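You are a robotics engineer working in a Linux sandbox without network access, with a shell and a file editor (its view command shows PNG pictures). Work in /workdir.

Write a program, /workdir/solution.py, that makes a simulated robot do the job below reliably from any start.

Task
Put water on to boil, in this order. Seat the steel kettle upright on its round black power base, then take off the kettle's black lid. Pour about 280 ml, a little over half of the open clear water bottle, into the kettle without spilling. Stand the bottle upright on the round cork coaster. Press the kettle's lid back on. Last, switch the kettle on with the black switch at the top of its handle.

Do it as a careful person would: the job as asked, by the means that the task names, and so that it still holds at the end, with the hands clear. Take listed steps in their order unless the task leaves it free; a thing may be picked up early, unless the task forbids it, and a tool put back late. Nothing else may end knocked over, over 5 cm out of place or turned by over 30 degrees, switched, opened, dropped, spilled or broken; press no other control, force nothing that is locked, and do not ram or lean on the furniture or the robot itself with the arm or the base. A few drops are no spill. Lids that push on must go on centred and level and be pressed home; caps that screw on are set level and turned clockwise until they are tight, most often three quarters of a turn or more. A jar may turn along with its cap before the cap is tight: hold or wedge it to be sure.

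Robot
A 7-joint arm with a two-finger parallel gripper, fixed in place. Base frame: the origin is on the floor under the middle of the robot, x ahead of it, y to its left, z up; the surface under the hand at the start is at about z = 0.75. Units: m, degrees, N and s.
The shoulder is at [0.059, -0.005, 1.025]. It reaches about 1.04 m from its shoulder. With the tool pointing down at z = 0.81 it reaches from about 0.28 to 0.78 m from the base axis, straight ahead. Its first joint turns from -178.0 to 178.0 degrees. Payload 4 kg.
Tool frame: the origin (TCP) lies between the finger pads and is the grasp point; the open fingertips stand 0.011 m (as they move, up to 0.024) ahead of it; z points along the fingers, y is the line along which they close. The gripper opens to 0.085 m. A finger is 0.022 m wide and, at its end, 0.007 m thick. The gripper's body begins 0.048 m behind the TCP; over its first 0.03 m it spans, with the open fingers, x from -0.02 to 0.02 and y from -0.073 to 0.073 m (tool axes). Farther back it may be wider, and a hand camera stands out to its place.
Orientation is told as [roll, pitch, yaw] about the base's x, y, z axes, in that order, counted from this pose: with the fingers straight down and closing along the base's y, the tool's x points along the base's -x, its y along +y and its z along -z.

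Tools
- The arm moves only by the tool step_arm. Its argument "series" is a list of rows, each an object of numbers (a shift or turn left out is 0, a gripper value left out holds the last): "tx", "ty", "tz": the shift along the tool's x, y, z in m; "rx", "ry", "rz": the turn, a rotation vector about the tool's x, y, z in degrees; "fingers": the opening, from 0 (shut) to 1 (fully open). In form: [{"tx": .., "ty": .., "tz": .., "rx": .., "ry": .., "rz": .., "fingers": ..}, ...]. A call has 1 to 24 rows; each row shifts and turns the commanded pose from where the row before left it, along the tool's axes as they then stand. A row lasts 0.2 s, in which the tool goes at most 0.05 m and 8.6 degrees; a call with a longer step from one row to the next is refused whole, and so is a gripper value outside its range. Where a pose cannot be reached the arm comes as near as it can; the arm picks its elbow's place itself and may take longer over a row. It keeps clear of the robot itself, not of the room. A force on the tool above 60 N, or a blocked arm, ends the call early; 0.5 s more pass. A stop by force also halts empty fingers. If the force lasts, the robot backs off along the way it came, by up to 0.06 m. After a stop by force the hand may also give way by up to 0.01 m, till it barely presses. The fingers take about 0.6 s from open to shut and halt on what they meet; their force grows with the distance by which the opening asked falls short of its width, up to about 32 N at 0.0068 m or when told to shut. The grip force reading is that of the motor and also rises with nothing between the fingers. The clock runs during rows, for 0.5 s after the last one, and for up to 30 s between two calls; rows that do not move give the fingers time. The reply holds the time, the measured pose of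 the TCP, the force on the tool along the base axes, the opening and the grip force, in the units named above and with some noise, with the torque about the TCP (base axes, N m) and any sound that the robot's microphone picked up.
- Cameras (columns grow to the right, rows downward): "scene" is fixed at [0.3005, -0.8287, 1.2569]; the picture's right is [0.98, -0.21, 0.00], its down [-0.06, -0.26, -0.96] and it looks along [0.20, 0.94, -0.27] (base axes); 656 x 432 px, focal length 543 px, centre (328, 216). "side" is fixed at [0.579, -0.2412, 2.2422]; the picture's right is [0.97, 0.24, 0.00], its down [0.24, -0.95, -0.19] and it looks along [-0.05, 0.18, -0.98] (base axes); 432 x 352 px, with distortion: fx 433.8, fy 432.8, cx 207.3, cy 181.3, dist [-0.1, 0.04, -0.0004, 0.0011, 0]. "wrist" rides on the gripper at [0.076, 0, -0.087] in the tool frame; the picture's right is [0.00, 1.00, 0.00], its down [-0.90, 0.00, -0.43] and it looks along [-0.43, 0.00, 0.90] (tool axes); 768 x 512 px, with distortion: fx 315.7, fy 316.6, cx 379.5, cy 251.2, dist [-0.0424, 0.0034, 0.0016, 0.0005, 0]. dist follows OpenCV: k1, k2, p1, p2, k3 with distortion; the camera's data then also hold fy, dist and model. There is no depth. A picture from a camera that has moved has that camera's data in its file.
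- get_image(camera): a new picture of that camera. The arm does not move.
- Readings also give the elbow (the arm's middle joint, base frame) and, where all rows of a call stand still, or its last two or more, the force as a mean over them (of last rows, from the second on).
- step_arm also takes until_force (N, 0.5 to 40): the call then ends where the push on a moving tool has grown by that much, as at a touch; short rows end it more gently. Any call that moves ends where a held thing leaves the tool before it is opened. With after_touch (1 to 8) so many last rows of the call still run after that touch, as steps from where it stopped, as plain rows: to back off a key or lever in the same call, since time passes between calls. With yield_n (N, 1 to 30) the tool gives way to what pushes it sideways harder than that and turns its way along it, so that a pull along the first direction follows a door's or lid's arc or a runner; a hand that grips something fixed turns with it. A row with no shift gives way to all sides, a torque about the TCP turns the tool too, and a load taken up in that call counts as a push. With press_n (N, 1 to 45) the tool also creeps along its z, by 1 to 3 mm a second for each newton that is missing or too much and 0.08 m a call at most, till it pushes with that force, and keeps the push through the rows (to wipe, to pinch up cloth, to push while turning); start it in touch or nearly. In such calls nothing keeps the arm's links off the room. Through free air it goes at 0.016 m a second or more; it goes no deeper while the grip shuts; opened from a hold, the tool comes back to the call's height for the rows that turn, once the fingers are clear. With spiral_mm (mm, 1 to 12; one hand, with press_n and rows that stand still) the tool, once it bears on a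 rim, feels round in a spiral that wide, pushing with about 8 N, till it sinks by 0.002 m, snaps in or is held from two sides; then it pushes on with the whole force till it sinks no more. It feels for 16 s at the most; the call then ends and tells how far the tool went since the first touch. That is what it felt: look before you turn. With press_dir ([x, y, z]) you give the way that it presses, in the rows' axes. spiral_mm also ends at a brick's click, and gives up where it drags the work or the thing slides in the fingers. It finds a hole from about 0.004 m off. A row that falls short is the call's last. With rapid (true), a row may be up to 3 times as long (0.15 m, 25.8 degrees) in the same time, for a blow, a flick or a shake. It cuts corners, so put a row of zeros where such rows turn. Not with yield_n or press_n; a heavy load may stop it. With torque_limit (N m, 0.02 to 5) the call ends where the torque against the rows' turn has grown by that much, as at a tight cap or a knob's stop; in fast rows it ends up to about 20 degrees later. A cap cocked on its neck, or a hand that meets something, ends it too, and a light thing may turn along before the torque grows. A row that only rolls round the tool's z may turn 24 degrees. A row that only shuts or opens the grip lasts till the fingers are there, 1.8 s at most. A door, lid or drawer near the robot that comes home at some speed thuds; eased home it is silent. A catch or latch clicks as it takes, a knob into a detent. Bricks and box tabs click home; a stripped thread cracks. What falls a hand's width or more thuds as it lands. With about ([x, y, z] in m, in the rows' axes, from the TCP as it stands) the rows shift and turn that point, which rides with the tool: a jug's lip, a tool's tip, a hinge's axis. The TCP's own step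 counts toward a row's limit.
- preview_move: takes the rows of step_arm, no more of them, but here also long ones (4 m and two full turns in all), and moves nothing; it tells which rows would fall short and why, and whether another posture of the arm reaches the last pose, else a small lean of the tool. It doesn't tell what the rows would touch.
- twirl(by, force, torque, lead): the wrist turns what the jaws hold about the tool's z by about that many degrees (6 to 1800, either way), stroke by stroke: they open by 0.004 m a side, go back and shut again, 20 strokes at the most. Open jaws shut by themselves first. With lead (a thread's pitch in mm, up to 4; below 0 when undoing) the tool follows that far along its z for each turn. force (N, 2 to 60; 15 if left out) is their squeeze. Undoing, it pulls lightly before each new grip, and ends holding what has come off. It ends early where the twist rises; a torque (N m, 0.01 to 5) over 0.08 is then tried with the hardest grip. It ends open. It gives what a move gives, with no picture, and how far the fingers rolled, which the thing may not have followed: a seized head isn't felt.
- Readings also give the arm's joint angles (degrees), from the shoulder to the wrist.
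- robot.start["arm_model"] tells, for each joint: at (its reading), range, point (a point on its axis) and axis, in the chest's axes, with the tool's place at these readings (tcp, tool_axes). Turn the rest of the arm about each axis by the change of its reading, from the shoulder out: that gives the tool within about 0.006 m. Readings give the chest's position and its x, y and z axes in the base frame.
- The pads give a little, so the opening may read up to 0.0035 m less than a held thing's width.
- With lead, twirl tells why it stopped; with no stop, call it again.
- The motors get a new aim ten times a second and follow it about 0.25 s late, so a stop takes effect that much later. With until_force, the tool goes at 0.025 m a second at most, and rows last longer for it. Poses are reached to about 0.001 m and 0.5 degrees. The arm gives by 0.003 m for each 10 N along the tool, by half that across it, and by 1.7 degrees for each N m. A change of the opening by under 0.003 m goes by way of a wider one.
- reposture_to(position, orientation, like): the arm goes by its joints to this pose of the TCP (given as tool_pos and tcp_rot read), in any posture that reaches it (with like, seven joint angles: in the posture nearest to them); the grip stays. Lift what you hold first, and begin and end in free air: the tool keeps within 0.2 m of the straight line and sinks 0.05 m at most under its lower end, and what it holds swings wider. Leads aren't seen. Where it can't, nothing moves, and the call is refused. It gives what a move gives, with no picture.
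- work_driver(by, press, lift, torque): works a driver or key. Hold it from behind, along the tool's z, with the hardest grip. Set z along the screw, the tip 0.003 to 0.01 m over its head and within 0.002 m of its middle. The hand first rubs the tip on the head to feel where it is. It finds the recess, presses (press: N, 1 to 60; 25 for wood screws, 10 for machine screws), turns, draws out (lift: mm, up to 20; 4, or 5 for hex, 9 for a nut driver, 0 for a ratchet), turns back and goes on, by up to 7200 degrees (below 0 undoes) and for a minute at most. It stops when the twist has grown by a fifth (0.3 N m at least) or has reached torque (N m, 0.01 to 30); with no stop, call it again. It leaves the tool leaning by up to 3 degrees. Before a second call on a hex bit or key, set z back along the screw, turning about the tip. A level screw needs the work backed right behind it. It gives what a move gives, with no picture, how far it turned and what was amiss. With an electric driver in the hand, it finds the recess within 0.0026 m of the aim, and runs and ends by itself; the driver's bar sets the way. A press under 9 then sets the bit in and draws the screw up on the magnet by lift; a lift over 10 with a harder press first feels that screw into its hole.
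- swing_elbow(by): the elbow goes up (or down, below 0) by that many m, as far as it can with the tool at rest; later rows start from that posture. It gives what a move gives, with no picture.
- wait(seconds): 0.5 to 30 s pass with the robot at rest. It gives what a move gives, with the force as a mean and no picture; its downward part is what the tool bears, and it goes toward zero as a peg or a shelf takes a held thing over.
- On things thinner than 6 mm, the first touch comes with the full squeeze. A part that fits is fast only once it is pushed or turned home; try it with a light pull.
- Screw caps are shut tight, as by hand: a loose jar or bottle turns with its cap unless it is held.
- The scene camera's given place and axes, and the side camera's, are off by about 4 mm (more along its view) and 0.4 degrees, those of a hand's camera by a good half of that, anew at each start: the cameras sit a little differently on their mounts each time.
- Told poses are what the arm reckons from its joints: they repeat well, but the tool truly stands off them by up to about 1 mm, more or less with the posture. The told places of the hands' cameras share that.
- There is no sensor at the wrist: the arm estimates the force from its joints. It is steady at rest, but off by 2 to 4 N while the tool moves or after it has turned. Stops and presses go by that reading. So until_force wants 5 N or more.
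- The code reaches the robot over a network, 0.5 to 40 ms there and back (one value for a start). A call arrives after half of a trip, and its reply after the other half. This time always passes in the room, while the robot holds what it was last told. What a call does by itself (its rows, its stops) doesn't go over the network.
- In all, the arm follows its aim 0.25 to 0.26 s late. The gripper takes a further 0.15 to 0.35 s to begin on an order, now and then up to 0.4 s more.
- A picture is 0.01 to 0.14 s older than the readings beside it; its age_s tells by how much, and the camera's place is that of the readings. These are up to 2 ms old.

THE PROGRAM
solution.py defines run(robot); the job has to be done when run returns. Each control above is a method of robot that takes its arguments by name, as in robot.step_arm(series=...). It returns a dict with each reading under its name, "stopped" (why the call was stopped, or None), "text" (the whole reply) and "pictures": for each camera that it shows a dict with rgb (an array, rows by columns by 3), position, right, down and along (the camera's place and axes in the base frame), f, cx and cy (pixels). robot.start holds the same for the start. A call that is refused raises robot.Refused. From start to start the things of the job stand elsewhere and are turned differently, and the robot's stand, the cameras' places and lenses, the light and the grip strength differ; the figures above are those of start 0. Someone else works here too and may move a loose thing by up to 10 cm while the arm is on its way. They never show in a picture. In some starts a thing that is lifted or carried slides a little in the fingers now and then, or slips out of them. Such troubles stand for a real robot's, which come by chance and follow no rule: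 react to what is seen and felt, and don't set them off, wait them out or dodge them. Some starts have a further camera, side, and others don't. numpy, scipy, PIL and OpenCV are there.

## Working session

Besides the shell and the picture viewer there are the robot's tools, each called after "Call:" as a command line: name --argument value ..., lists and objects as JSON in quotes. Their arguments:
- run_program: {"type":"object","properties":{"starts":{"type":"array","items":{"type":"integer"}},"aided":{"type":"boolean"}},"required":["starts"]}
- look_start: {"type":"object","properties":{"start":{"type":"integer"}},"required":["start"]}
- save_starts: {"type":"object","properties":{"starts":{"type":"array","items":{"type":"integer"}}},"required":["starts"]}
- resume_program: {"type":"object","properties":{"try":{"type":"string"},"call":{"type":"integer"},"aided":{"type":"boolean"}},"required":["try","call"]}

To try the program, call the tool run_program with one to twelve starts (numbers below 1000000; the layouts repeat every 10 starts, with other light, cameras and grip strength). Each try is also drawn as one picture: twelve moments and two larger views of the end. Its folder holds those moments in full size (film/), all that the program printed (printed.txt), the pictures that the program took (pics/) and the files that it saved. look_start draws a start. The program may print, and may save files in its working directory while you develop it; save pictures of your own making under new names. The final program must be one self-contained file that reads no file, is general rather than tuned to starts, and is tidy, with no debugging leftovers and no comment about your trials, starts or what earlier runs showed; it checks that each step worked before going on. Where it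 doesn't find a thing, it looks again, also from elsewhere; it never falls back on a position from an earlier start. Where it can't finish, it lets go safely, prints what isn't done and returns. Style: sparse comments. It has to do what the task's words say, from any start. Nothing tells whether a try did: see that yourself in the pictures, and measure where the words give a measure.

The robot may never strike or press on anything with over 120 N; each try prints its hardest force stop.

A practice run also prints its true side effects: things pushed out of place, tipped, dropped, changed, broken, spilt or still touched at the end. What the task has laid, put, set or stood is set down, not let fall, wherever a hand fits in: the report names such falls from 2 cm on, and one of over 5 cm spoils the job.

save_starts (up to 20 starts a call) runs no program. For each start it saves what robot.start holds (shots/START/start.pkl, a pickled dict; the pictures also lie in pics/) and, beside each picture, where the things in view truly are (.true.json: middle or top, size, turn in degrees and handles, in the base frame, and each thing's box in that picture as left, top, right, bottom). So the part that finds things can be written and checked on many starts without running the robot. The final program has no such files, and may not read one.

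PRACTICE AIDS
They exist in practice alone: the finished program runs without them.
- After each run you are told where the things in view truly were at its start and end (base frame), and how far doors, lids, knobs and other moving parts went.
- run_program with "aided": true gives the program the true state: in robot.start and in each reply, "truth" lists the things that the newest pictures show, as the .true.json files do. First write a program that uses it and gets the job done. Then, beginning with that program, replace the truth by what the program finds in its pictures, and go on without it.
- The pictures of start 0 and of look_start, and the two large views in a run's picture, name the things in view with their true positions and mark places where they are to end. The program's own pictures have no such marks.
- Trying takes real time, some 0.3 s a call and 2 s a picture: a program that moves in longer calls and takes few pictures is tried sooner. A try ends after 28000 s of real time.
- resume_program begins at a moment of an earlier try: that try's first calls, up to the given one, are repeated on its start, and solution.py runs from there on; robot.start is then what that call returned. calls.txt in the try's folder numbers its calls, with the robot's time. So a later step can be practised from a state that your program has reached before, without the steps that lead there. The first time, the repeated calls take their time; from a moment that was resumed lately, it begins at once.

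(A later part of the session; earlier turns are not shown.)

```bash
cd /workdir && cat src/g_job.py
```

```text
# ---- The job ----

HOVER = TABLE + 0.32
CARRY_HEIGHTS = [(CLUTTER_TOP + 0.015, 0.0), (TABLE + 0.24, 0.6)]

# The tool takes hold at place @ offset @ grip, coming from there @ back. The widths are those of
# the fingers as they come, as they hold, and as they are told to close.
Grasp = namedtuple("Grasp", "thing offset grip back opening width squeeze")

# With one finger through the handle's loop, the kettle cannot swing between the pads.
LOOP_GRASPS = [(Grasp(KETTLE, np.eye(4), shift(0.101, 0.003 * side, 0.105) @ turn(y=5.5) @ hand(90 * side, lean),
                      turn(y=-lean) @ shift(-0.06, 0, -0.01) @ turn(y=lean), 0.033, 0.016, 0.0), cost)
               for side in (-1, 1) for lean, cost in ((48, 2.5), (58, 0), (70, 1.5))]
HANDLE_TOP_GRASPS = [(Grasp(KETTLE, np.eye(4), shift(0.088, 0, 0.163) @ hand(heading, lean),
                            shift(z=-0.07), 0.07, 0.038, 0.0), abs(lean) / 60)
                     for heading in (0, 180) for lean in (-15, 0, 15)]
BOTTLE_GRASPS = [(Grasp(BOTTLE, turn(z=heading), shift(-0.003, 0, 0.113) @ hand(0, 62),
                        shift(z=-0.09), FULL_OPENING, 0.056, 0.05), 0.0) for heading in range(-120, 121, 15)]


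def closing_widths(grasp):
    """Small steps round the thing's width, so that the fingers do not jolt it."""
    return [grasp.opening, *(grasp.width + np.linspace(0.012, -0.002, 5)), grasp.squeeze]


def lid_grasps(offset):
    """The lid is held by the middle of its ridge."""
    return [(Grasp(LID, offset, shift(-0.008, 0, 0.043) @ hand(heading, lean) @ shift(z=-0.008),
                   shift(z=-0.07), 0.05, 0.026, 0.0), abs(lean - 10) / 60)
            for heading in (0, 180) for lean in (-10, 10, 22, 35)]


COASTER_SPOTS = [(shift(z=COASTER_TOP) @ turn(z=yaw), 0) for yaw in range(0, 360, 15)]

# Poses in the kettle's axes in which the shut fingertips just touch the free end of the switch.
SWITCH_TOUCHES = [(shift(0.1015, 0, 0.183) @ hand(heading, lean) @ shift(0.01, 0, -tip_reach(0)),
                   abs(heading - 180) / 300 + lean / 100)
                  for heading in range(60, 301, 30) for lean in (20, 40)]

# What stays in the bottle depends on how far it is tipped: the first angle lets out 280 ml, the others top up.
LEAST_ML = 252
POUR_ANGLES = (87.7, 88.5, 90.5)
DRY_ANGLE = 40


def tipped(kettle, aim, angle):
    """The bottle's pose when tipped over the kettle; aim is its direction and the side of the hand."""
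    direction, side = aim
    angles = (0, 30, 45, 55, 65, 75, 87)
    short = np.interp(angle, angles, (0.105, 0.055, 0.025, 0.022, 0.02, 0.018, 0.018))
    above = np.interp(angle, angles, (0.145, 0.13, 0.115, 0.1, 0.082, 0.057, 0.035))
    lip = upright(kettle, direction) @ shift(-short, 0, KETTLE_RIM + above)
    return lip @ turn(y=angle) @ shift(-BOTTLE_LIP[0], 0, -BOTTLE_LIP[1]) @ turn(z=side)


def ramp(times, angles):
    return np.interp(np.arange(ROW_TIME, times[-1] + ROW_TIME / 2, ROW_TIME), times, angles)


def hover(pose):
    return at_height(pose, max(HOVER, pose[2, 3]))


class Job:
    def __init__(self, robot):
        self.arm = Arm(robot)
        self.scene = Scene(robot, self.arm)
        self.places = self.scene.places
        self.first_views = dict(self.scene.newest)
        self.table_views, self.vacated = [], []
        self.grasp = self.astray = None
        self.tips = 0

    def search(self):
        return Search(self.arm, self.scene, self.grasp)

    def kettle(self):
        return KETTLE if KETTLE in self.places else OPEN_KETTLE

    def go_to_lookout(self, direction, distance, lean=35):
        pose = turn(z=direction) @ shift(distance, 0, TABLE + 0.45) @ hand(0, lean)
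        search = self.search()
        search.jump(lambda way: pose)
        self.arm.jump(pose, search.best().posture)

    def find(self, *things):
        """Look from one place after another until all of these things have been seen."""
        direction = bearing(self.places[things[0]]) if things[0] in self.places else 0
        for aside, distance in ((0, 0.5), (25, 0.5), (-25, 0.5), (0, 0.65), (0, 0.38)):
            self.go_to_lookout(direction + aside, distance)
            things = [thing for thing in things if not self.scene.observe(thing, 0.25)]
            if not things:
                return
        raise Setback(f"the {things[0].name} was not found")

    def still_there(self, thing, place):
        return strides(place, self.places[thing], 0.015, 12) < 1

    def reach_for(self, source, plan, opening):
        """Bring the hand to its entry pose by a thing, planning anew if the thing is moved meanwhile."""
        for _ in range(4):
            place = self.places[source]
            way = plan(place)
            self.arm.jump(hover(place @ way.entry), way.posture)
            self.arm.fingers(opening)
            seen = self.scene.observe(source)
            if seen and self.still_there(source, place):
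                self.arm.move(self.places[source] @ way.entry)
                seen = self.scene.observe(source)
                if seen and self.still_there(source, place):
                    return way
                self.arm.move(hover(self.arm.pose))
            if not seen:
                self.find(source)
        raise Setback(f"the {source.name} was not where it had been seen")

    def stack(self, thing):
        return [other for other, place in self.places.items() if apart(place, self.places[thing]) < 0.05]

    def plan_hold(self, source, place, grasps, onward):
        """The way to take hold of a thing that best suits what onward plans to follow."""
        search, sample = self.search(), grasps[0][0]
        search.places[source], search.width = place, sample.opening
        search.branch("grasp", grasps)
        search.choose("grip", [way.grasp.grip for way in search.ways])
        search.choose("entry", [way.grasp.offset @ way.grip @ way.grasp.back for way in search.ways])
        search.jump(lambda way: hover(place @ way.entry))
        search.move(lambda way: place @ way.entry)
        search.move(lambda way: place @ way.grasp.offset @ way.grip, touching=self.stack(source))
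        search.held, search.width = sample.thing, sample.width
        onward(search)
        return search.best()

    def take_hold(self, source, grasps, onward):
        way = self.reach_for(source, lambda place: self.plan_hold(source, place, grasps, onward), grasps[0][0].opening)
        grasp = self.grasp = way.grasp
        pose = self.places[source] @ grasp.offset @ grasp.grip
        self.arm.move(between(pose, pose @ grasp.back, 0.75), pose, speed=0.07)
        self.arm.fingers(*closing_widths(grasp)[1:])
        if not self.gripping():
            raise Setback(f"the fingers missed the {grasp.thing.name}")

    def gripping(self):
        return abs(self.arm.width - self.grasp.width) < 0.007

    def check_hold(self):
        if not self.gripping():
            raise Setback(f"the {self.grasp.thing.name} has left the fingers")
        return self.scene.observe_grip()

    def pick(self, source, grasps, onward, lift=0.02):
        def lift_and_on(search):
            search.move(lambda way: shift(z=lift) @ way.pose, touching=self.stack(source))
            onward(search)

        self.take_hold(source, grasps, lift_and_on)
        place = self.places[source] @ self.grasp.offset
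        self.vacated = [(place, 0)] if place[2, 3] < TABLE + 0.003 else []
        self.scene.take(self.grasp.thing, self.grasp.grip)
        self.arm.move(shift(z=lift) @ self.arm.pose, speed=0.05)
        self.check_hold()

    def release(self):
        grasp, self.grasp = self.grasp, None
        if self.scene.held:
            self.scene.drop()
        self.arm.fingers(*closing_widths(grasp)[-2::-1])
        self.arm.move(self.arm.pose @ grasp.back, speed=0.07)

    def carry_poses(self, way, support):
        """The tool's poses at the two ends of the level way to a spot."""
        here, there = way.pose @ inverse(way.grip), self.places.get(support, np.eye(4)) @ way.spot
        height = max(way.height, here[2, 3], there[2, 3] + 0.06)
        return [at_height(upright(pose), height) @ way.grip for pose in (here, there)]

    def plan_placing(self, search, support, spots):
        origin, thing = self.places.get(support, np.eye(4)), search.held
        search.branch("height", CARRY_HEIGHTS)
        search.branch("spot", spots)
        search.choose("ends", [self.carry_poses(way, support) for way in search.ways])
        search.move(lambda way: way.ends[0], touching=self.places)
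        search.move(lambda way: way.ends[1])
        search.move(lambda way: origin @ way.spot @ way.grip, touching=[support])
        search.held = None
        search.move(lambda way: way.pose @ way.grasp.back, lambda way: hover(way.pose), touching=[support, thing])

    def carry(self, support, spots):
        """Bring the held thing over one of the spots, given in the axes of the support (None: the table)."""
        for _ in range(4):
            search = self.search()
            self.plan_placing(search, support, spots)
            way, place = search.best(), self.places.get(support)
            start, end = way.ends
            self.arm.move(start, speed=0.12)
            for pose in (between(end, start, min(1, 0.16 / (apart(start, end) + 1e-6))), end):
                self.arm.move(pose, speed=0.15)
                self.check_hold()
                if support and self.scene.observe(support) and not self.still_there(support, place):
                    break
            else:
                return self.places.get(support, np.eye(4)) @ way.spot
        raise Setback(f"the {support.name} was not where it had been seen")

    def lower(self, goal, force=6, gap=0.015):
        """Lower the held thing until it bears, and check that it does so at its goal."""
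        def too_high():
            return (self.arm.pose @ inverse(self.scene.grip))[2, 3] > goal[2, 3] + 0.004

        self.arm.move(shift(z=gap + 0.01) @ goal @ self.scene.grip, speed=0.1)
        self.check_hold()
        self.arm.move(shift(z=gap) @ goal @ self.scene.grip)
        hanging = self.arm.load()
        if not self.arm.feel(shift(z=-0.02) @ goal @ self.scene.grip, force):
            raise Setback(f"nothing was felt under the {self.scene.held.name}")
        if too_high():
            self.check_hold()
        if too_high():
            raise Setback(f"the {self.scene.held.name} met something too early")
        for _ in range(4):
            if hanging - self.arm.load() > 3.5:
                break
            self.arm.move(shift(z=-0.001) @ self.arm.pose)

    def set_down(self, support, spots):
        thing = self.scene.held
        self.lower(self.carry(support, spots))
        self.release()
        self.rise_and_see(thing)

    def rise_and_see(self, thing):
        self.scene.observe(thing)
        self.arm.move(hover(self.arm.pose))
        if not self.scene.observe(thing):
            self.find(thing)

    def recover(self):
        """After a setback: put down what is still held, and take the open hand up."""
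        arm, scene = self.arm, self.scene
        self.astray = scene.held or self.astray
        with suppress(Setback):
            if scene.held and self.gripping():
                arm.move(shift(z=0.04) @ arm.pose, speed=0.05)
                self.set_down(None, self.vacated + [(spot, cost + 2) for spot, cost in self.bare_spots()])
        with suppress(Setback):
            if scene.held and self.gripping():
                arm.feel(at_height(arm.pose @ inverse(scene.grip), TABLE - 0.02) @ scene.grip, 6)
        with suppress(Setback):
            if self.grasp:
                self.release()
        with suppress(Setback):
            arm.move(hover(arm.pose), speed=0.1)

    def find_astray(self, thing):
        """Find a thing that has fallen or was badly set down: on the table, or askew on its seat."""
        scene, place, seat = self.scene, upright(self.places[thing]), self.scene.seat(thing)
        scene.put(thing, at_height(place, TABLE))
        with suppress(Setback):
            self.find(thing)
            if not scene.over_seat(thing, 0.05 + thing.ring[2]):
                return
        scene.put(thing, upright(seat, yaw_of(place)) if thing is LID else at_height(self.places[thing], seat[2, 3]))
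        if thing is BOTTLE:
            return self.find(thing)
        views = []
        for aside in (-12, 0, 12):
            self.go_to_lookout(bearing(seat) + aside, max(0.45, apart(seat, np.eye(4)) - 0.1))
            views.append(scene.view())
        scene.observe_askew(thing, views)

    def attempt(self, step):
        for _ in range(6):
            try:
                if self.astray:
                    self.find_astray(self.astray)
                    self.astray = None
                step()
                return True
            except Setback as why:
                print(f"Setback: {why}.")
                self.recover()
        return False

    def bare_spots(self):
        """Free places on the table for what is in the hand, near the kettle's base."""
        yaws = range(0, 360, 30)
        points, clutter = clutter_map(self.table_views, 0.075)
        costs = 2 * clutter + 2 * np.linalg.norm(points - self.places[BASE][:3, 3], axis=1)
        reach = np.linalg.norm(points[:, :2], axis=1)
        costs[(reach < 0.42) | (reach > 0.72) | (clutter > 1)] = np.inf
        for thing, place in self.places.items():
            if thing is not self.scene.held:
                costs[np.linalg.norm(points[:, :2] - place[:2, 3], axis=1) < 0.15] = np.inf
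        spots = []
        while len(spots) < 8 * len(yaws) and np.isfinite(costs.min()):
            point = points[costs.argmin()]
            self.scene.used.append(point[:2] * 0.9)
            spots += [(shift(*point) @ turn(z=yaw), costs.min()) for yaw in yaws]
            costs[np.linalg.norm(points - point, axis=1) < 0.05] = np.inf
        return spots

    def look_for_room(self):
        self.table_views = []
        for aside in (0, 25, -25):
            self.go_to_lookout(bearing(self.places[BASE]) + aside, 0.47, 15)
            self.table_views.append(self.scene.view())
            spots = self.bare_spots()
            if spots:
                return spots
        raise Setback("no free place was seen on the table")

    def survey(self):
        self.find(KETTLE, BASE, BOTTLE, COASTER)
        self.scene.calibrate(self.first_views)
        self.table_views = self.scene.records[BASE]

    def seats(self):
        """The ways for the kettle to stand on its base, with the cost of reaching its lid and switch then."""
        def seat(yaw):
            return shift(z=BASE_TOP) @ turn(z=yaw)

        def costs(poses):
            search = self.search()
            search.branch("yaw", [(yaw, 0) for yaw in range(0, 360, 15)])
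            search.branch("pose", poses)
            search.jump(lambda way: hover(self.places[BASE] @ seat(way.yaw) @ way.pose))
            return search.cheapest("yaw")

        lid = costs([(LID_SEAT @ grasp.grip, cost) for grasp, cost in lid_grasps(LID_SEAT)])
        switch = costs(SWITCH_TOUCHES)
        return [(seat(yaw), 2 * lid[yaw] + switch[yaw]) for yaw in lid if yaw in switch]

    def turn_kettle(self, onward):
        """If need be, turn the kettle where it stands, so that the hand gets at its handle with ease."""
        costs = {}
        for angle in (0, -30, 30, -55, 55, -80, 80, -105, 105):
            with suppress(OutOfReach):
                costs[angle] = self.plan_hold(KETTLE, self.places[KETTLE] @ turn(z=angle), LOOP_GRASPS, onward).cost
            if costs.get(0, np.inf) < 4:
                return
        for angle in sorted(costs, key=lambda angle: costs[angle] + (1 + abs(angle) / 100 if angle else 0)):
            if angle == 0:
                return
            with suppress(OutOfReach):
                return self.twist_kettle(angle)

    def twist_kettle(self, angle):
        def onward(search):
            search.move(*[lambda way: way.pose @ inverse(way.grip) @ turn(z=angle / 4) @ way.grip] * 4)

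        self.take_hold(KETTLE, HANDLE_TOP_GRASPS, onward)
        place = self.places[KETTLE]
        grip = inverse(place) @ self.arm.pose
        self.arm.follow([place @ turn(z=part) @ grip for part in ramp((0, 4), (0, angle))])
        self.release()
        self.scene.put(KETTLE, place @ turn(z=angle))
        self.scene.observe(KETTLE)
        self.arm.move(hover(self.arm.pose))

    def seat_kettle(self):
        def onward(search):
            self.plan_placing(search, BASE, spots)

        spots = self.seats()
        self.turn_kettle(onward)
        self.pick(KETTLE, LOOP_GRASPS, onward)
        self.set_down(BASE, spots)
        self.check_seated()

    def on_base(self, kettle):
        seat = self.scene.seat(KETTLE)
        return tilt_of(kettle) <= 3 and kettle[2, 3] < seat[2, 3] + 0.005 and apart(kettle, seat) < 0.02

    def check_seated(self):
        if not self.on_base(self.scene.stance(KETTLE)):
            self.find_astray(KETTLE)
            if not self.on_base(self.places[KETTLE]):
                raise Setback("the kettle is not seated")

    def pick_lid(self, support, spots):
        def onward(search):
            self.plan_placing(search, support, spots)

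        if KETTLE in self.places:
            self.pick(KETTLE, lid_grasps(LID_SEAT), onward, 0.07)
        else:
            self.pick(LID, lid_grasps(np.eye(4)), onward, 0.07)

    def lay_lid_down(self):
        """Take the lid to a free place, turned much as it sits on the kettle."""
        yaw = yaw_of(self.places[self.kettle()])
        spots = [(spot, cost + abs(wrap(yaw_of(spot) - yaw)) / 90) for spot, cost in self.look_for_room()]
        self.pick_lid(None, spots)
        self.set_down(None, spots)

    def open_kettle(self):
        if KETTLE in self.places or self.scene.over_seat(LID):
            self.lay_lid_down()
        self.find(OPEN_KETTLE, BOTTLE, COASTER)

    def plan_pouring(self, search):
        kettle = self.places[OPEN_KETTLE]
        search.branch("aim", [((bearing(kettle) + heading - side, side), 0)
                              for heading in range(-90, 91, 15) for side in (-90, 90)])
        search.branch("rise", CARRY_HEIGHTS)
        search.move(lambda way: at_height(upright(way.pose @ inverse(way.grip)), way.rise) @ way.grip,
                    touching=self.places)
        search.move(lambda way: at_height(tipped(kettle, way.aim, 0), way.rise) @ way.grip)
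        search.move(*(lambda way, angle=angle: tipped(kettle, way.aim, angle) @ way.grip
                      for angle in (0, 45, 65, max(POUR_ANGLES), 65, 45, 0)))
        self.plan_placing(search, COASTER, COASTER_SPOTS)

    def tip_bottle(self, aim):
        def tip(times, angles):
            poses = [tipped(self.places[OPEN_KETTLE], aim, angle) @ self.scene.grip for angle in ramp(times, angles)]
            if strides(self.arm.pose, poses[0], 0.015, 6) > 1:
                self.arm.move(poses[0], speed=0.05)
            self.arm.follow(poses)

        def look():
            if not self.check_hold():
                raise Setback("the bottle's neck was not seen")
            self.scene.observe(OPEN_KETTLE)

        kettle, most = self.places[OPEN_KETTLE], POUR_ANGLES[self.tips]
        look()
        if self.still_there(OPEN_KETTLE, kettle):
            tip((0, 0.4, 2, 2.4), (0, 4, DRY_ANGLE - 4, DRY_ANGLE))
            look()
            if self.still_there(OPEN_KETTLE, kettle):
                self.tips += 1
                tip((0, 1, 3, 4.8, 9.4, 14.4), (DRY_ANGLE, 55, 73, 80, most, most))
                self.check_hold()
                tip((0, 1.6), (most, DRY_ANGLE))
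            tip((0, 1.6, 2), (DRY_ANGLE, 4, 0))

    def poured_ml(self):
        """How much is gone from the upright bottle, by the water's level; None if that does not show."""
        self.arm.load(1.5)
        self.check_hold()
        level = water_level(self.scene.view(), self.arm.pose @ inverse(self.scene.grip))
        return level and BOTTLE_ML - 1e6 * np.pi * WATER_RADIUS ** 2 * level

    def poured_enough(self):
        poured = self.poured_ml()
        if not poured or poured < LEAST_ML:
            self.carry(COASTER, COASTER_SPOTS)
            poured = self.poured_ml() or poured
        if not poured:
            print("The water's level does not show; the amount is judged by the bottle's tilt.")
            return True
        print(f"About {poured:.0f} ml are poured.")
        return poured >= LEAST_ML

    def pour(self):
        arm, scene = self.arm, self.scene
        self.pick(BOTTLE, BOTTLE_GRASPS, self.plan_pouring)
        for _ in range(6):
            if self.tips and self.poured_enough():
                return
            if self.tips == len(POUR_ANGLES):
                break
            search = self.search()
            self.plan_pouring(search)
            way = search.best()
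            here, ready = upright(arm.pose @ inverse(scene.grip)), tipped(self.places[OPEN_KETTLE], way.aim, 0)
            poses = at_height(here, way.rise), at_height(ready, way.rise), ready
            arm.move(*(pose @ scene.grip for pose in poses), speed=0.12)
            self.tip_bottle(way.aim)
        raise Setback("too little water has run out")

    def stand_bottle(self):
        if not self.scene.over_seat(BOTTLE, 0.012):
            if not self.scene.held:
                self.pick(BOTTLE, BOTTLE_GRASPS, lambda search: self.plan_placing(search, COASTER, COASTER_SPOTS))
            self.set_down(COASTER, COASTER_SPOTS)
        if not self.scene.over_seat(BOTTLE, 0.012):
            raise Setback("the bottle is not on the coaster")

    def lid_snapped(self):
        return self.arm.heard.rfind("snap") > self.arm.heard.rfind("pop")

    def close_kettle(self):
        arm, scene, spots = self.arm, self.scene, [(LID_SEAT, 0)]
        if LID in self.places and not scene.over_seat(LID):
            self.find(OPEN_KETTLE, LID)
        try:
            self.pick_lid(self.kettle(), spots)
        except OutOfReach:
            self.lay_lid_down()
            raise
        goal = self.carry(OPEN_KETTLE, spots)
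        if strides(scene.first_grip, scene.grip, 0.008, 12) > 1:
            raise Setback("the lid has slid in the fingers")
        self.lower(scene.lid_home if strides(goal, scene.lid_home, 0.006, 5) < 1 else goal, 14, 0.036)
        if not self.lid_snapped():
            arm.press_in(16)
        if not self.lid_snapped():
            raise Setback("the lid did not snap home")
        self.release()
        del self.places[LID]
        scene.put(KETTLE, self.places.pop(OPEN_KETTLE))
        self.rise_and_see(KETTLE)
        if not self.lid_snapped():
            raise Setback("the lid came loose again")

    def press_switch(self):
        def plan(place):
            search = self.search()
            search.width = 0
            search.branch("touch", SWITCH_TOUCHES)
            search.choose("entry", [shift(z=0.04) @ way.touch for way in search.ways])
            search.jump(lambda way: hover(place @ way.entry))
            search.move(lambda way: place @ way.entry)
            search.move(lambda way: place @ way.touch, touching=[KETTLE])
            return search.best()

        way = self.reach_for(KETTLE, plan, 0)
        touch = self.places[KETTLE] @ way.touch
        self.arm.move(shift(z=0.005) @ touch, speed=0.05)
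        free = self.arm.load()
        for depth in np.arange(0, 0.013, 0.0015):
            self.arm.move(shift(z=-depth) @ touch)
            if self.switched_on() or free + self.arm.force[2] > 6:
                break
        # A switch that has sprung back would click again under the same stroke.
        self.arm.move(shift(z=0.005) @ touch, shift(z=-depth) @ touch, self.places[KETTLE] @ way.entry, speed=0.02)
        self.rise_and_see(KETTLE)

    def switched_on(self):
        return self.arm.heard.count("click") % 2 == 1

    def switch_on(self):
        if not self.on_base(self.places[KETTLE]):
            self.seat_kettle()
        self.check_seated()
        if not self.switched_on():
            self.press_switch()
            self.check_seated()
        if not self.switched_on():
            raise Setback("the switch did not latch")


def run(robot):
    job = Job(robot)
    steps = [(job.survey, "finding the things"),
             (job.seat_kettle, "seating the kettle on its base"),
             (job.open_kettle, "taking off the lid"),
             (job.pour, "pouring the water"),
             (job.stand_bottle, "standing the bottle on the coaster"),
             (job.close_kettle, "pressing the lid back on"),
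             (job.switch_on, "switching the kettle on")]
    for index, (step, _) in enumerate(steps):
        if not job.attempt(step):
            print("Not done:", "; ".join(words for _, words in steps[index:]))
            return
```

```bash
cd /workdir && cat src/f_scene.py src/d_arm.py src/e_plan.py
```

```text
class Scene:
    """Where the things are, kept up to date with the cameras."""

    def __init__(self, robot, arm):
        self.robot, self.arm = robot, arm
        self.places, self.records, self.used = {}, {}, []
        self.held = self.grip = self.first_grip = self.lid_home = None
        self.errors = {camera: np.eye(4) for camera in robot.start["pictures"]}
        self.fixed = [camera for camera in self.errors if camera != "wrist"]
        self.newest = {camera: (arm.pose, View(picture)) for camera, picture in robot.start["pictures"].items()}

    def view(self, camera="wrist"):
        if self.newest[camera][0] is not self.arm.pose:
            self.newest[camera] = self.arm.pose, View(self.robot.get_image(camera=camera)["pictures"][camera])
        view = self.newest[camera][1]
        own = moved(gripper_parts(self.arm.width), self.arm.pose) if camera == "wrist" else self.arm.shape()
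        return view.at(view.told @ self.errors[camera]).without(own)

    def view_of(self, thing, camera="wrist"):
        """A view without the other things, where they may hide this one or be taken for it."""
        view = self.view(camera)
        if thing is LID and self.over_seat(LID):
            return self.without_mouth(view) if tilt_of(self.places[LID]) > 3 else view
        if self.held:
            self.places[self.held] = self.arm.pose @ inverse(self.grip)
        ranges = {other: np.linalg.norm(apply(place, (0, 0, other.ring[0])) - view.pose[:3, 3])
                  for other, place in self.places.items()}
        for other, place in self.places.items():
            if other is not thing and (other.tint == thing.tint or ranges[other] < ranges.get(thing, 0)):
                view = view.without(moved(other.shape, place))
        return view

    def without_mouth(self, view):
        """A view without the open kettle's dark parts, against which its lid does not show."""
        return view.without(moved(DARK_SHAPE, self.places[OPEN_KETTLE]))

    def put(self, thing, place, views=()):
        self.places[thing], self.records[thing] = place, list(views)
        self.used.append(place[:2, 3])

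    def take(self, thing, grip):
        self.held, self.grip, self.first_grip = thing, grip, grip
        if thing is LID and KETTLE in self.places:
            self.put(OPEN_KETTLE, self.places.pop(KETTLE))
            self.lid_home = self.seat(LID)
        self.observe_grip((0.001, 0.001, 0.002, 0, 0, 2 if thing.marks else 0))

    def drop(self):
        """Note that the held thing has left the fingers, and now rests on whatever was under it."""
        thing, self.held = self.held, None
        self.put(thing, at_height(upright(self.arm.pose @ inverse(self.grip)), TABLE))
        if self.over_seat(thing):
            self.put(thing, at_height(self.places[thing], self.seat(thing)[2, 3]))

    def seat(self, thing):
        support, height = SUPPORTS[thing]
        return shift(z=height) @ self.places[support]

    def over_seat(self, thing, within=0.05):
        return thing is not self.held and apart(self.places[thing], self.seat(thing)) < within

    def observe(self, thing, radius=0.12):
        """Look for a thing where it was and round there; tells whether it was seen."""
        old, records = self.places.get(thing), self.records.get(thing, [])

        def spot(views):
            if old is None:
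                return seek(views, thing, shift(0.55, 0, TABLE), 0.5)
            return surest(refine(views, thing, old), tilt_of(old) <= 3 and seek(views, thing, old, radius))

        views = [self.view_of(thing)]
        found = spot(views)
        if found and (old is None or strides(old, found.pose, 0.007, 8) < 1):
            views += records[:2]
            found = refine(views, thing, found.pose)
        else:
            views += [self.view_of(thing, camera) for camera in self.fixed]
            found = spot(views)
            if not found:
                return False
            # Without a good close view, only a plain change is believed.
            close = surest(refine(views[:1], thing, found.pose))
            if records and not (close and merit(close) > 30 and views[0].shows_turn(thing, old)):
                gain = likeness(views, thing, found.pose) - likeness(views, thing, old)
                if apart(old, found.pose) < 0.02 or gain < 0.1:
                    return True
        self.put(thing, found.pose, views)
        return True

    def stance(self, thing, *guesses):
        """The pose of a thing in its latest views, without taking it to be upright."""
        views, slack, middle = self.records[thing], (0.01, 0.01, 0.01, 8, 8, 4), (0, 0, thing.ring[0])
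        rough = [refine(views, thing, guess, slack, 0.015, middle).pose for guess in (self.places[thing], *guesses)]
        found = surest(*(refine(views, thing, pose, slack, about=middle) for pose in rough))
        if not found:
            raise Setback(f"the {thing.name} was not seen clearly")
        return found.pose

    def observe_askew(self, thing, views):
        """See how a thing rests on its seat."""
        level = self.places[thing]
        self.records[thing], guesses = views, likely_turns(views, level, thing.marks)
        if thing is LID:
            self.records[thing] = [self.without_mouth(view) for view in views]
            guesses = [level @ turn(z=side) @ COCKED @ turn(z=-side) for side in range(0, 360, 30)]
        pose = self.stance(thing, *guesses)
        if tilt_of(pose) <= 3 and abs(pose[2, 3] - level[2, 3]) < 0.005:
            pose = refine(views, thing, at_height(upright(pose), level[2, 3])).pose
        self.put(thing, likely_turns(views, pose, thing.marks)[1] if thing is LID else pose, self.records[thing])

    def observe_grip(self, play=None):
        """See how the held thing sits in the fingers; tells whether it was seen there."""
        thing, wrist = self.held, [self.view_of(self.held)]

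        def fitted(views, pose, reach):
            return refine(views, thing, pose, play or thing.play, reach, (inverse(pose) @ self.arm.pose)[:3, 3])

        def slid(angle=0, drop=0):
            return self.arm.pose @ turn(y=angle) @ inverse(self.grip) @ shift(z=-drop)

        found = surest(*(fitted(wrist, slid(), reach) for reach in (0.004, 0.012)))
        if not play and (not found or found.share < 0.75):
            slides = product(thing.play[4] * np.linspace(-12, 12, 15), np.arange(-0.01, 0.035, 0.01))
            found = surest(found, *(fitted(wrist, slid(*slide), 0.012) for slide in slides))
        if not found:
            return False
        # The wrist camera does not see the kettle's foot, which swings widest in a slide.
        if thing is KETTLE and strides(found.pose @ self.first_grip, self.arm.pose, 0.007, 5) > 1:
            fixed = [self.view_of(thing, camera) for camera in self.fixed]
            found = fitted(wrist + fixed, fitted(fixed, found.pose, 0.02).pose, 0.008)
        self.grip = inverse(found.pose) @ self.arm.pose
        return True

    def calibrate(self, first):
        """Find how the cameras sit on their mounts, from the first pictures and the newest wrist picture."""
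        origin = np.eye(4)

        def sight(view, shape, tint):
            return view.at(origin), moved(shape, inverse(view.told)), tint

        def things_in(view):
            return [sight(view, moved(thing.shape, place), thing.tint) for thing, place in self.places.items()]

        pair = [first["wrist"], self.newest["wrist"]]
        pads = [sight(view, moved(pad_faces(FULL_OPENING), tool), "black") for tool, view in pair]
        views = [view.without(moved(gripper_parts(FULL_OPENING), tool)) for tool, view in pair]
        sights = []
        for _ in range(4):
            self.errors["wrist"] = inverse(fit(pads + sights, origin, [0.002, 0.002, 0.004] + [0.25] * 3, 0.012).pose)
            views = [view.at(view.told @ self.errors["wrist"]) for view in views]
            for thing, place in self.places.items():
                self.places[thing], self.records[thing] = refine(views, thing, place, reach=0.012).pose, views
            sights = things_in(views[0]) + things_in(views[1])
        for camera in self.fixed:
            found = fit(things_in(first[camera][1]), origin, [0.005] * 3 + [0.4] * 3, 0.025)
            self.errors[camera] = inverse(found.pose)
# ---- The arm ----

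FULL_OPENING = 0.085
ROW_TIME = 0.2


def hand_balls(width):
    """Balls (x, y, z, radius) that stand for the hand, in the tool's axes."""
    y = width / 2
    side = np.array([(0, y + 0.004, 0.008, 0.011), (0, y + 0.008, -0.015, 0.014), (0, y + 0.02, -0.037, 0.02),
                     (0, 0.05, -0.065, 0.024), (0.06, 0.028, -0.15, 0.026)])
    middle = [(0, 0, -0.08, 0.035), (0.083, 0, -0.1, 0.024), (-0.04, 0, -0.1, 0.022)]
    return np.vstack([side, side * [1, -1, 1, 1], middle, [(0, 0, z, 0.045) for z in (-0.13, -0.19, -0.25)]])


def carry_balls(poses, balls):
    centres = np.swapaxes(poses[:, :3, :3] @ balls[:, :3].T + poses[:, :3, 3:], 1, 2)
    return np.concatenate([centres, np.broadcast_to(balls[:, 3:], (len(poses), len(balls), 1))], 2)


def link_balls(start, end, count):
    centres = np.linspace(start, end, count, axis=1)
    return np.concatenate([centres, np.full((len(start), count, 1), 0.055)], 2)


class Kinematics:
    """The arm's joints, for many postures at once."""

    def __init__(self, start):
        model, chest = start["arm_model"], frame(start["chest position"], start["chest axes"])
        self.rest = np.array(model["at"])
        self.low, self.high = np.transpose(model["range"])
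        self.points = apply(chest, model["point"])
        self.axes = model["axis"] @ chest[:3, :3].T / np.linalg.norm(model["axis"], axis=1)[:, None]
        self.tool = chest @ frame(model["tcp"], model["tool_axes"])
        self.twists = np.zeros((7, 4, 4))
        self.twists[:, :3, :3] = np.cross(np.eye(3), self.axes[:, None])
        self.twists[:, :3, 3] = np.cross(self.points, self.axes)

    def forward(self, postures):
        """The tool's poses, and a point on each joint's axis and its direction."""
        angles = np.radians(postures - self.rest).T[..., None, None]
        link = np.tile(np.eye(4), (len(postures), 1, 1))
        points, axes = [], []
        for point, axis, twist, angle in zip(self.points, self.axes, self.twists, angles):
            points.append(link[:, :3, :3] @ point + link[:, :3, 3])
            axes.append(link[:, :3, :3] @ axis)
            link = link @ (np.eye(4) + np.sin(angle) * twist + (1 - np.cos(angle)) * (twist @ twist))
        return link @ self.tool, np.stack(points, 1), np.stack(axes, 1)

    @staticmethod
    def errors(poses, goals):
        spin = np.cross(poses[:, :3, :3], goals[:, :3, :3], axis=1).sum(2) / 2
        return np.c_[(goals - poses)[:, :3, 3], 0.3 * spin]

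    def change(self, state, goals, moving=1):
        """The least change of the moving joints that takes the tool to nearby goals."""
        poses, points, axes = state
        columns = np.concatenate([np.cross(axes, poses[:, None, :3, 3] - points), 0.3 * axes], 2)
        columns = columns * np.reshape(moving, (-1, 1))
        gram = np.swapaxes(columns, 1, 2) @ columns + 1e-4 * np.eye(6)
        change = np.degrees(columns @ np.linalg.solve(gram, self.errors(poses, goals)[..., None]))[..., 0]
        return change / np.maximum(1, np.abs(change).max(1, keepdims=True) / 25)

    def postures(self, goals):
        """Postures that reach the goals, with the elbow and wrist in several ways, and the goal of each."""
        swings = (-50, -25, 0, 25, 50)
        index = np.repeat(np.arange(len(goals)), len(swings))
        postures = np.array([(bearing(goal), 30, swing, 85, 0, 40, 0) for goal in goals for swing in swings])
        for _ in range(40):
            state = self.forward(postures)
            postures += self.change(state, goals[index], (1, 1, 0, 1, 1, 1, 1))
            postures[:, 3] = np.clip(postures[:, 3], 10, self.high[3])
        reached = np.linalg.norm(self.errors(state[0], goals[index]), axis=1) < 0.001
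        flipped = postures * (1, 1, 1, 1, 1, -1, 1) + (0, 0, 0, 0, 180, 0, 180)
        postures = wrap(np.vstack([postures, flipped]))
        good = np.tile(reached, 2) & np.isfinite(self.strain(postures))
        return postures[good], np.tile(index, 2)[good]

    def strain(self, postures):
        margin = np.minimum(postures - self.low, self.high - postures).min(1)
        angles = np.radians(postures.T)
        locked = np.hypot(np.sin(angles[5]), np.cos(angles[4]))
        nearness = np.maximum(0, 1 - np.array([margin / 20, postures[:, 3] / 45, locked / 0.4]))
        return np.where(margin < 2, np.inf, (2, 4, 3) @ nearness ** 2)


class Arm:
    """Moves the tool and keeps the newest readings."""

    def __init__(self, robot):
        self.robot = robot
        self.kinematics = Kinematics(robot.start)
        self.heard, self.refused = "", []
        self.read(robot.start)

    def read(self, reply):
        axes = Rotation.from_euler("xyz", reply["tcp_rot"], degrees=True).as_matrix().T
        self.pose = frame(reply["tool_pos"], axes) @ turn(y=180)
        self.posture = np.array(reply["joint angles"])
        self.width = reply["gripper_width"]
        self.force = np.array(reply.get("mean force", reply["wrist_force"]))
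        self.heard += str(reply.get("heard", ""))
        return reply["stopped"]

    def call(self, control, **arguments):
        try:
            return self.read(control(**arguments))
        except self.robot.Refused as why:
            raise Setback(f"a move was refused: {why}") from why

    def send(self, poses, **options):
        """Go through the poses, one in each row; returns why the arm stopped, if it did."""
        rows = [dict(zip(("tx", "ty", "tz", "rx", "ry", "rz"),
                         np.r_[(inverse(a) @ b)[:3, 3], turn_between(a, b)].tolist()))
                for a, b in zip([self.pose, *poses], poses)]
        for first in range(0, len(rows), 24):
            stopped = self.call(self.robot.step_arm, series=rows[first:first + 24], **options)
            if stopped:
                return stopped
        return None

    def check(self, stopped, goal):
        if stopped:
            raise Setback(f"the arm stopped: {stopped}")
        if strides(self.pose, goal, 0.012, 4) > 1:
            raise Setback("the arm fell short")

    def follow(self, poses):
        self.check(self.send(poses), poses[-1])

    def move(self, *goals, speed=0.2, rate=40):
        """Go straight to each goal in turn, easing in and out."""
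        for goal in goals:
            count = int(strides(self.pose, goal, speed * ROW_TIME, rate * ROW_TIME)) + 3
            shares = np.cumsum([min(row + 1, count - row, 3) for row in range(count)])
            self.follow([between(self.pose, goal, share) for share in shares / shares[-1]])

    def feel(self, goal, force):
        """Creep toward a goal; tells whether something pushed back with this force."""
        count = min(24, int(strides(self.pose, goal, 0.002, 2)) + 1)
        poses = [between(self.pose, goal, (row + 1) / count) for row in range(count)]
        return bool(self.send(poses, until_force=force))

    def press_in(self, force):
        """Press straight down, feeling round in a small spiral."""
        self.call(self.robot.step_arm, series=[{}] * 8, press_n=force, spiral_mm=4,
                  press_dir=(-self.pose[2, :3]).tolist())

    def jump(self, goal, posture):
        angles = Rotation.from_matrix((goal @ turn(y=180))[:3, :3]).as_euler("xyz", degrees=True)
        self.refused.append(posture)
        self.check(self.call(self.robot.reposture_to, position=goal[:3, 3].tolist(),
                             orientation=angles.tolist(), like=posture.tolist()), goal)
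        self.refused.clear()

    def fingers(self, *widths):
        self.call(self.robot.step_arm, series=[{"fingers": width / FULL_OPENING} for width in widths])

    def load(self, seconds=0.5):
        """The downward force on the tool at rest."""
        self.call(self.robot.wait, seconds=seconds)
        return -self.force[2]

    def shape(self):
        poses, points, _ = self.kinematics.forward(self.posture[None])
        balls = np.hstack([carry_balls(poses, hand_balls(self.width)), link_balls(points[:, 1], points[:, 3], 10),
                           link_balls(points[:, 3], points[:, 5], 8)])[0]
        ball = circles((0.5, -0.9), (1.1, 0), (0.5, 0.9), count=8)
        return [Part(ball * radius + centre, False) for *centre, radius in balls]
# ---- Planning ----

# Whatever else stands on the table is taken to be lower than this.
CLUTTER_TOP = TABLE + 0.1
COMPASS = circles((1, 0), count=16)[:, :2].T


class Search:
    """Follows many ways of going on from the arm's posture side by side, and drops the costly ones.

    A way is a set of named choices; goals are functions that give the tool's pose for a way.
    """

    def __init__(self, arm, scene, grasp):
        self.kinematics, self.refused, self.places = arm.kinematics, arm.refused, dict(scene.places)
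        self.ways = [SimpleNamespace(pose=arm.pose, grip=scene.grip, grasp=grasp)]
        self.postures, self.costs = arm.posture[None], np.zeros(1)
        self.width, self.held = arm.width, scene.held
        foot = self.kinematics.points[0, :2]
        self.own_column = (*foot, 0.08, self.kinematics.points[1, 2] + 0.1)
        # The room is only known to be free in front of the robot and round the places in use.
        self.extent = np.max([foot @ COMPASS + (0.45 if scene.used else 0.7) * np.clip(1 + COMPASS[0], 0.25, 1),
                              *(point @ COMPASS + 0.1 for point in scene.used)], 0)

    def keep(self, index):
        if not len(index):
            raise OutOfReach("no safe way within reach was found")
        self.ways = [self.ways[i] for i in index]
        self.postures, self.costs = self.postures[index], self.costs[index]

    def choose(self, name, values):
        self.ways = [SimpleNamespace(**{**vars(way), name: value}) for way, value in zip(self.ways, values)]

    def branch(self, name, options):
        """Try each way with each of these (value, cost)."""
        if not options:
            raise OutOfReach(f"there was no {name} to choose")
        values, costs = zip(*options)
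        cheapest = np.argsort(self.costs)[:max(1, 2400 // len(values))]
        self.keep(np.repeat(cheapest, len(values)))
        self.choose(name, values * len(cheapest))
        self.costs = self.costs + np.tile(costs, len(cheapest))

    def risk(self, postures, state, grips, touching):
        poses, points, _ = state
        forearm = link_balls(points[:, 3], points[:, 5], 5)
        balls = [forearm, carry_balls(poses, hand_balls(self.width))]
        if self.held:
            balls.append(carry_balls(poses @ grips, np.array(
                [(x, 0, z, radius) for x, radius, top in self.held.columns
                 for z in np.linspace(radius, max(top - radius, radius), 4)])))
        balls = np.hstack(balls)
        columns = np.array([self.own_column] + [
            (*apply(place, (x, 0, 0))[:2], radius, place[2, 3] + top) for thing, place in self.places.items()
            if thing is not self.held and thing not in touching for x, radius, top in thing.columns])
        x, y, z, radius = balls.transpose(2, 0, 1)[..., None]
        beside, above = np.hypot(x - columns[:, 0], y - columns[:, 1]) - columns[:, 2], z - columns[:, 3]
        gap = (np.hypot(np.maximum(beside, 0), np.maximum(above, 0)) - radius).min((1, 2))
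        gap = np.minimum(gap, (forearm[..., 2] - forearm[..., 3]).min(1) - CLUTTER_TOP)
        beyond = (balls[:, ::2, :2] @ COMPASS + balls[:, ::2, 3:] - self.extent).max((1, 2))
        return (self.kinematics.strain(postures) + (np.maximum(0, beyond) / 0.08) ** 2
                + np.where((gap < 0.003) | (beyond > 0.14), np.inf, 2 * np.maximum(0, 1 - gap / 0.035) ** 2))

    def jump(self, goal):
        """Go by the joints, with an empty hand, to any posture that reaches the goal."""
        ends, index = self.kinematics.postures(np.array([goal(way) for way in self.ways]))
        self.keep(index)
        starts = self.postures
        worst = sum(50 * (np.abs(ends - posture).max(1) < 30) for posture in self.refused)
        worst = worst + 4 * (np.abs(ends[:, (4, 6)]).min(1) > 160)
        first, last = (self.kinematics.forward(postures)[0][:, :3, 3] for postures in (starts, ends))
        for share in np.linspace(0.1, 1, 10):
            postures = starts + share * (ends - starts)
            state = self.kinematics.forward(postures)
            stray = np.linalg.norm(state[0][:, :3, 3] - first - share * (last - first), axis=1)
            sunk = np.maximum(0, np.minimum(first[:, 2], last[:, 2]) - state[0][:, 2, 3])
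            worst = np.maximum(worst, self.risk(postures, state, None, ()) + (stray / 0.2) ** 2 + (sunk / 0.05) ** 2)
        self.costs = self.costs + worst + np.abs(ends - starts).max(1) / 400 + np.abs(ends[:, (2, 4)]).sum(1) / 250
        self.postures = ends
        self.choose("posture", ends)
        self.keep(np.flatnonzero(np.isfinite(self.costs)))

    def move(self, *goals, touching=()):
        """Go straight through the goals, with the postures that the arm then takes by itself."""
        kinematics = self.kinematics
        worst = np.zeros(len(self.ways))
        for goal in goals:
            grips = inverse([way.grip for way in self.ways]) if self.held else None
            state = kinematics.forward(self.postures)
            starts, ends = state[0], np.array([goal(way) for way in self.ways])
            count = int(strides(starts, ends, 0.04, 10).max()) + 1
            for share in [*np.linspace(0, 1, count + 1)[1:], 1]:
                aims = between(starts, ends, share)
                change = kinematics.change(state, aims)
                self.postures = self.postures + change
                state = kinematics.forward(self.postures)
                lag = np.linalg.norm(kinematics.errors(state[0], aims), axis=1)
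                self.costs = self.costs + np.where(lag > 0.03, np.inf, np.abs(change).max(1) / 400)
                worst = np.maximum(worst, self.risk(self.postures, state, grips, touching))
            self.choose("pose", ends)
            alive = np.flatnonzero(np.isfinite(self.costs + worst) & (lag < 0.002))
            self.keep(alive)
            worst = worst[alive]
        self.costs = self.costs + worst

    def best(self):
        self.choose("cost", self.costs)
        return self.ways[self.costs.argmin()]

    def cheapest(self, name):
        """The least cost for each value of a choice that is still open."""
        return {getattr(self.ways[i], name): self.costs[i] - self.costs.min() for i in np.argsort(-self.costs)}
```

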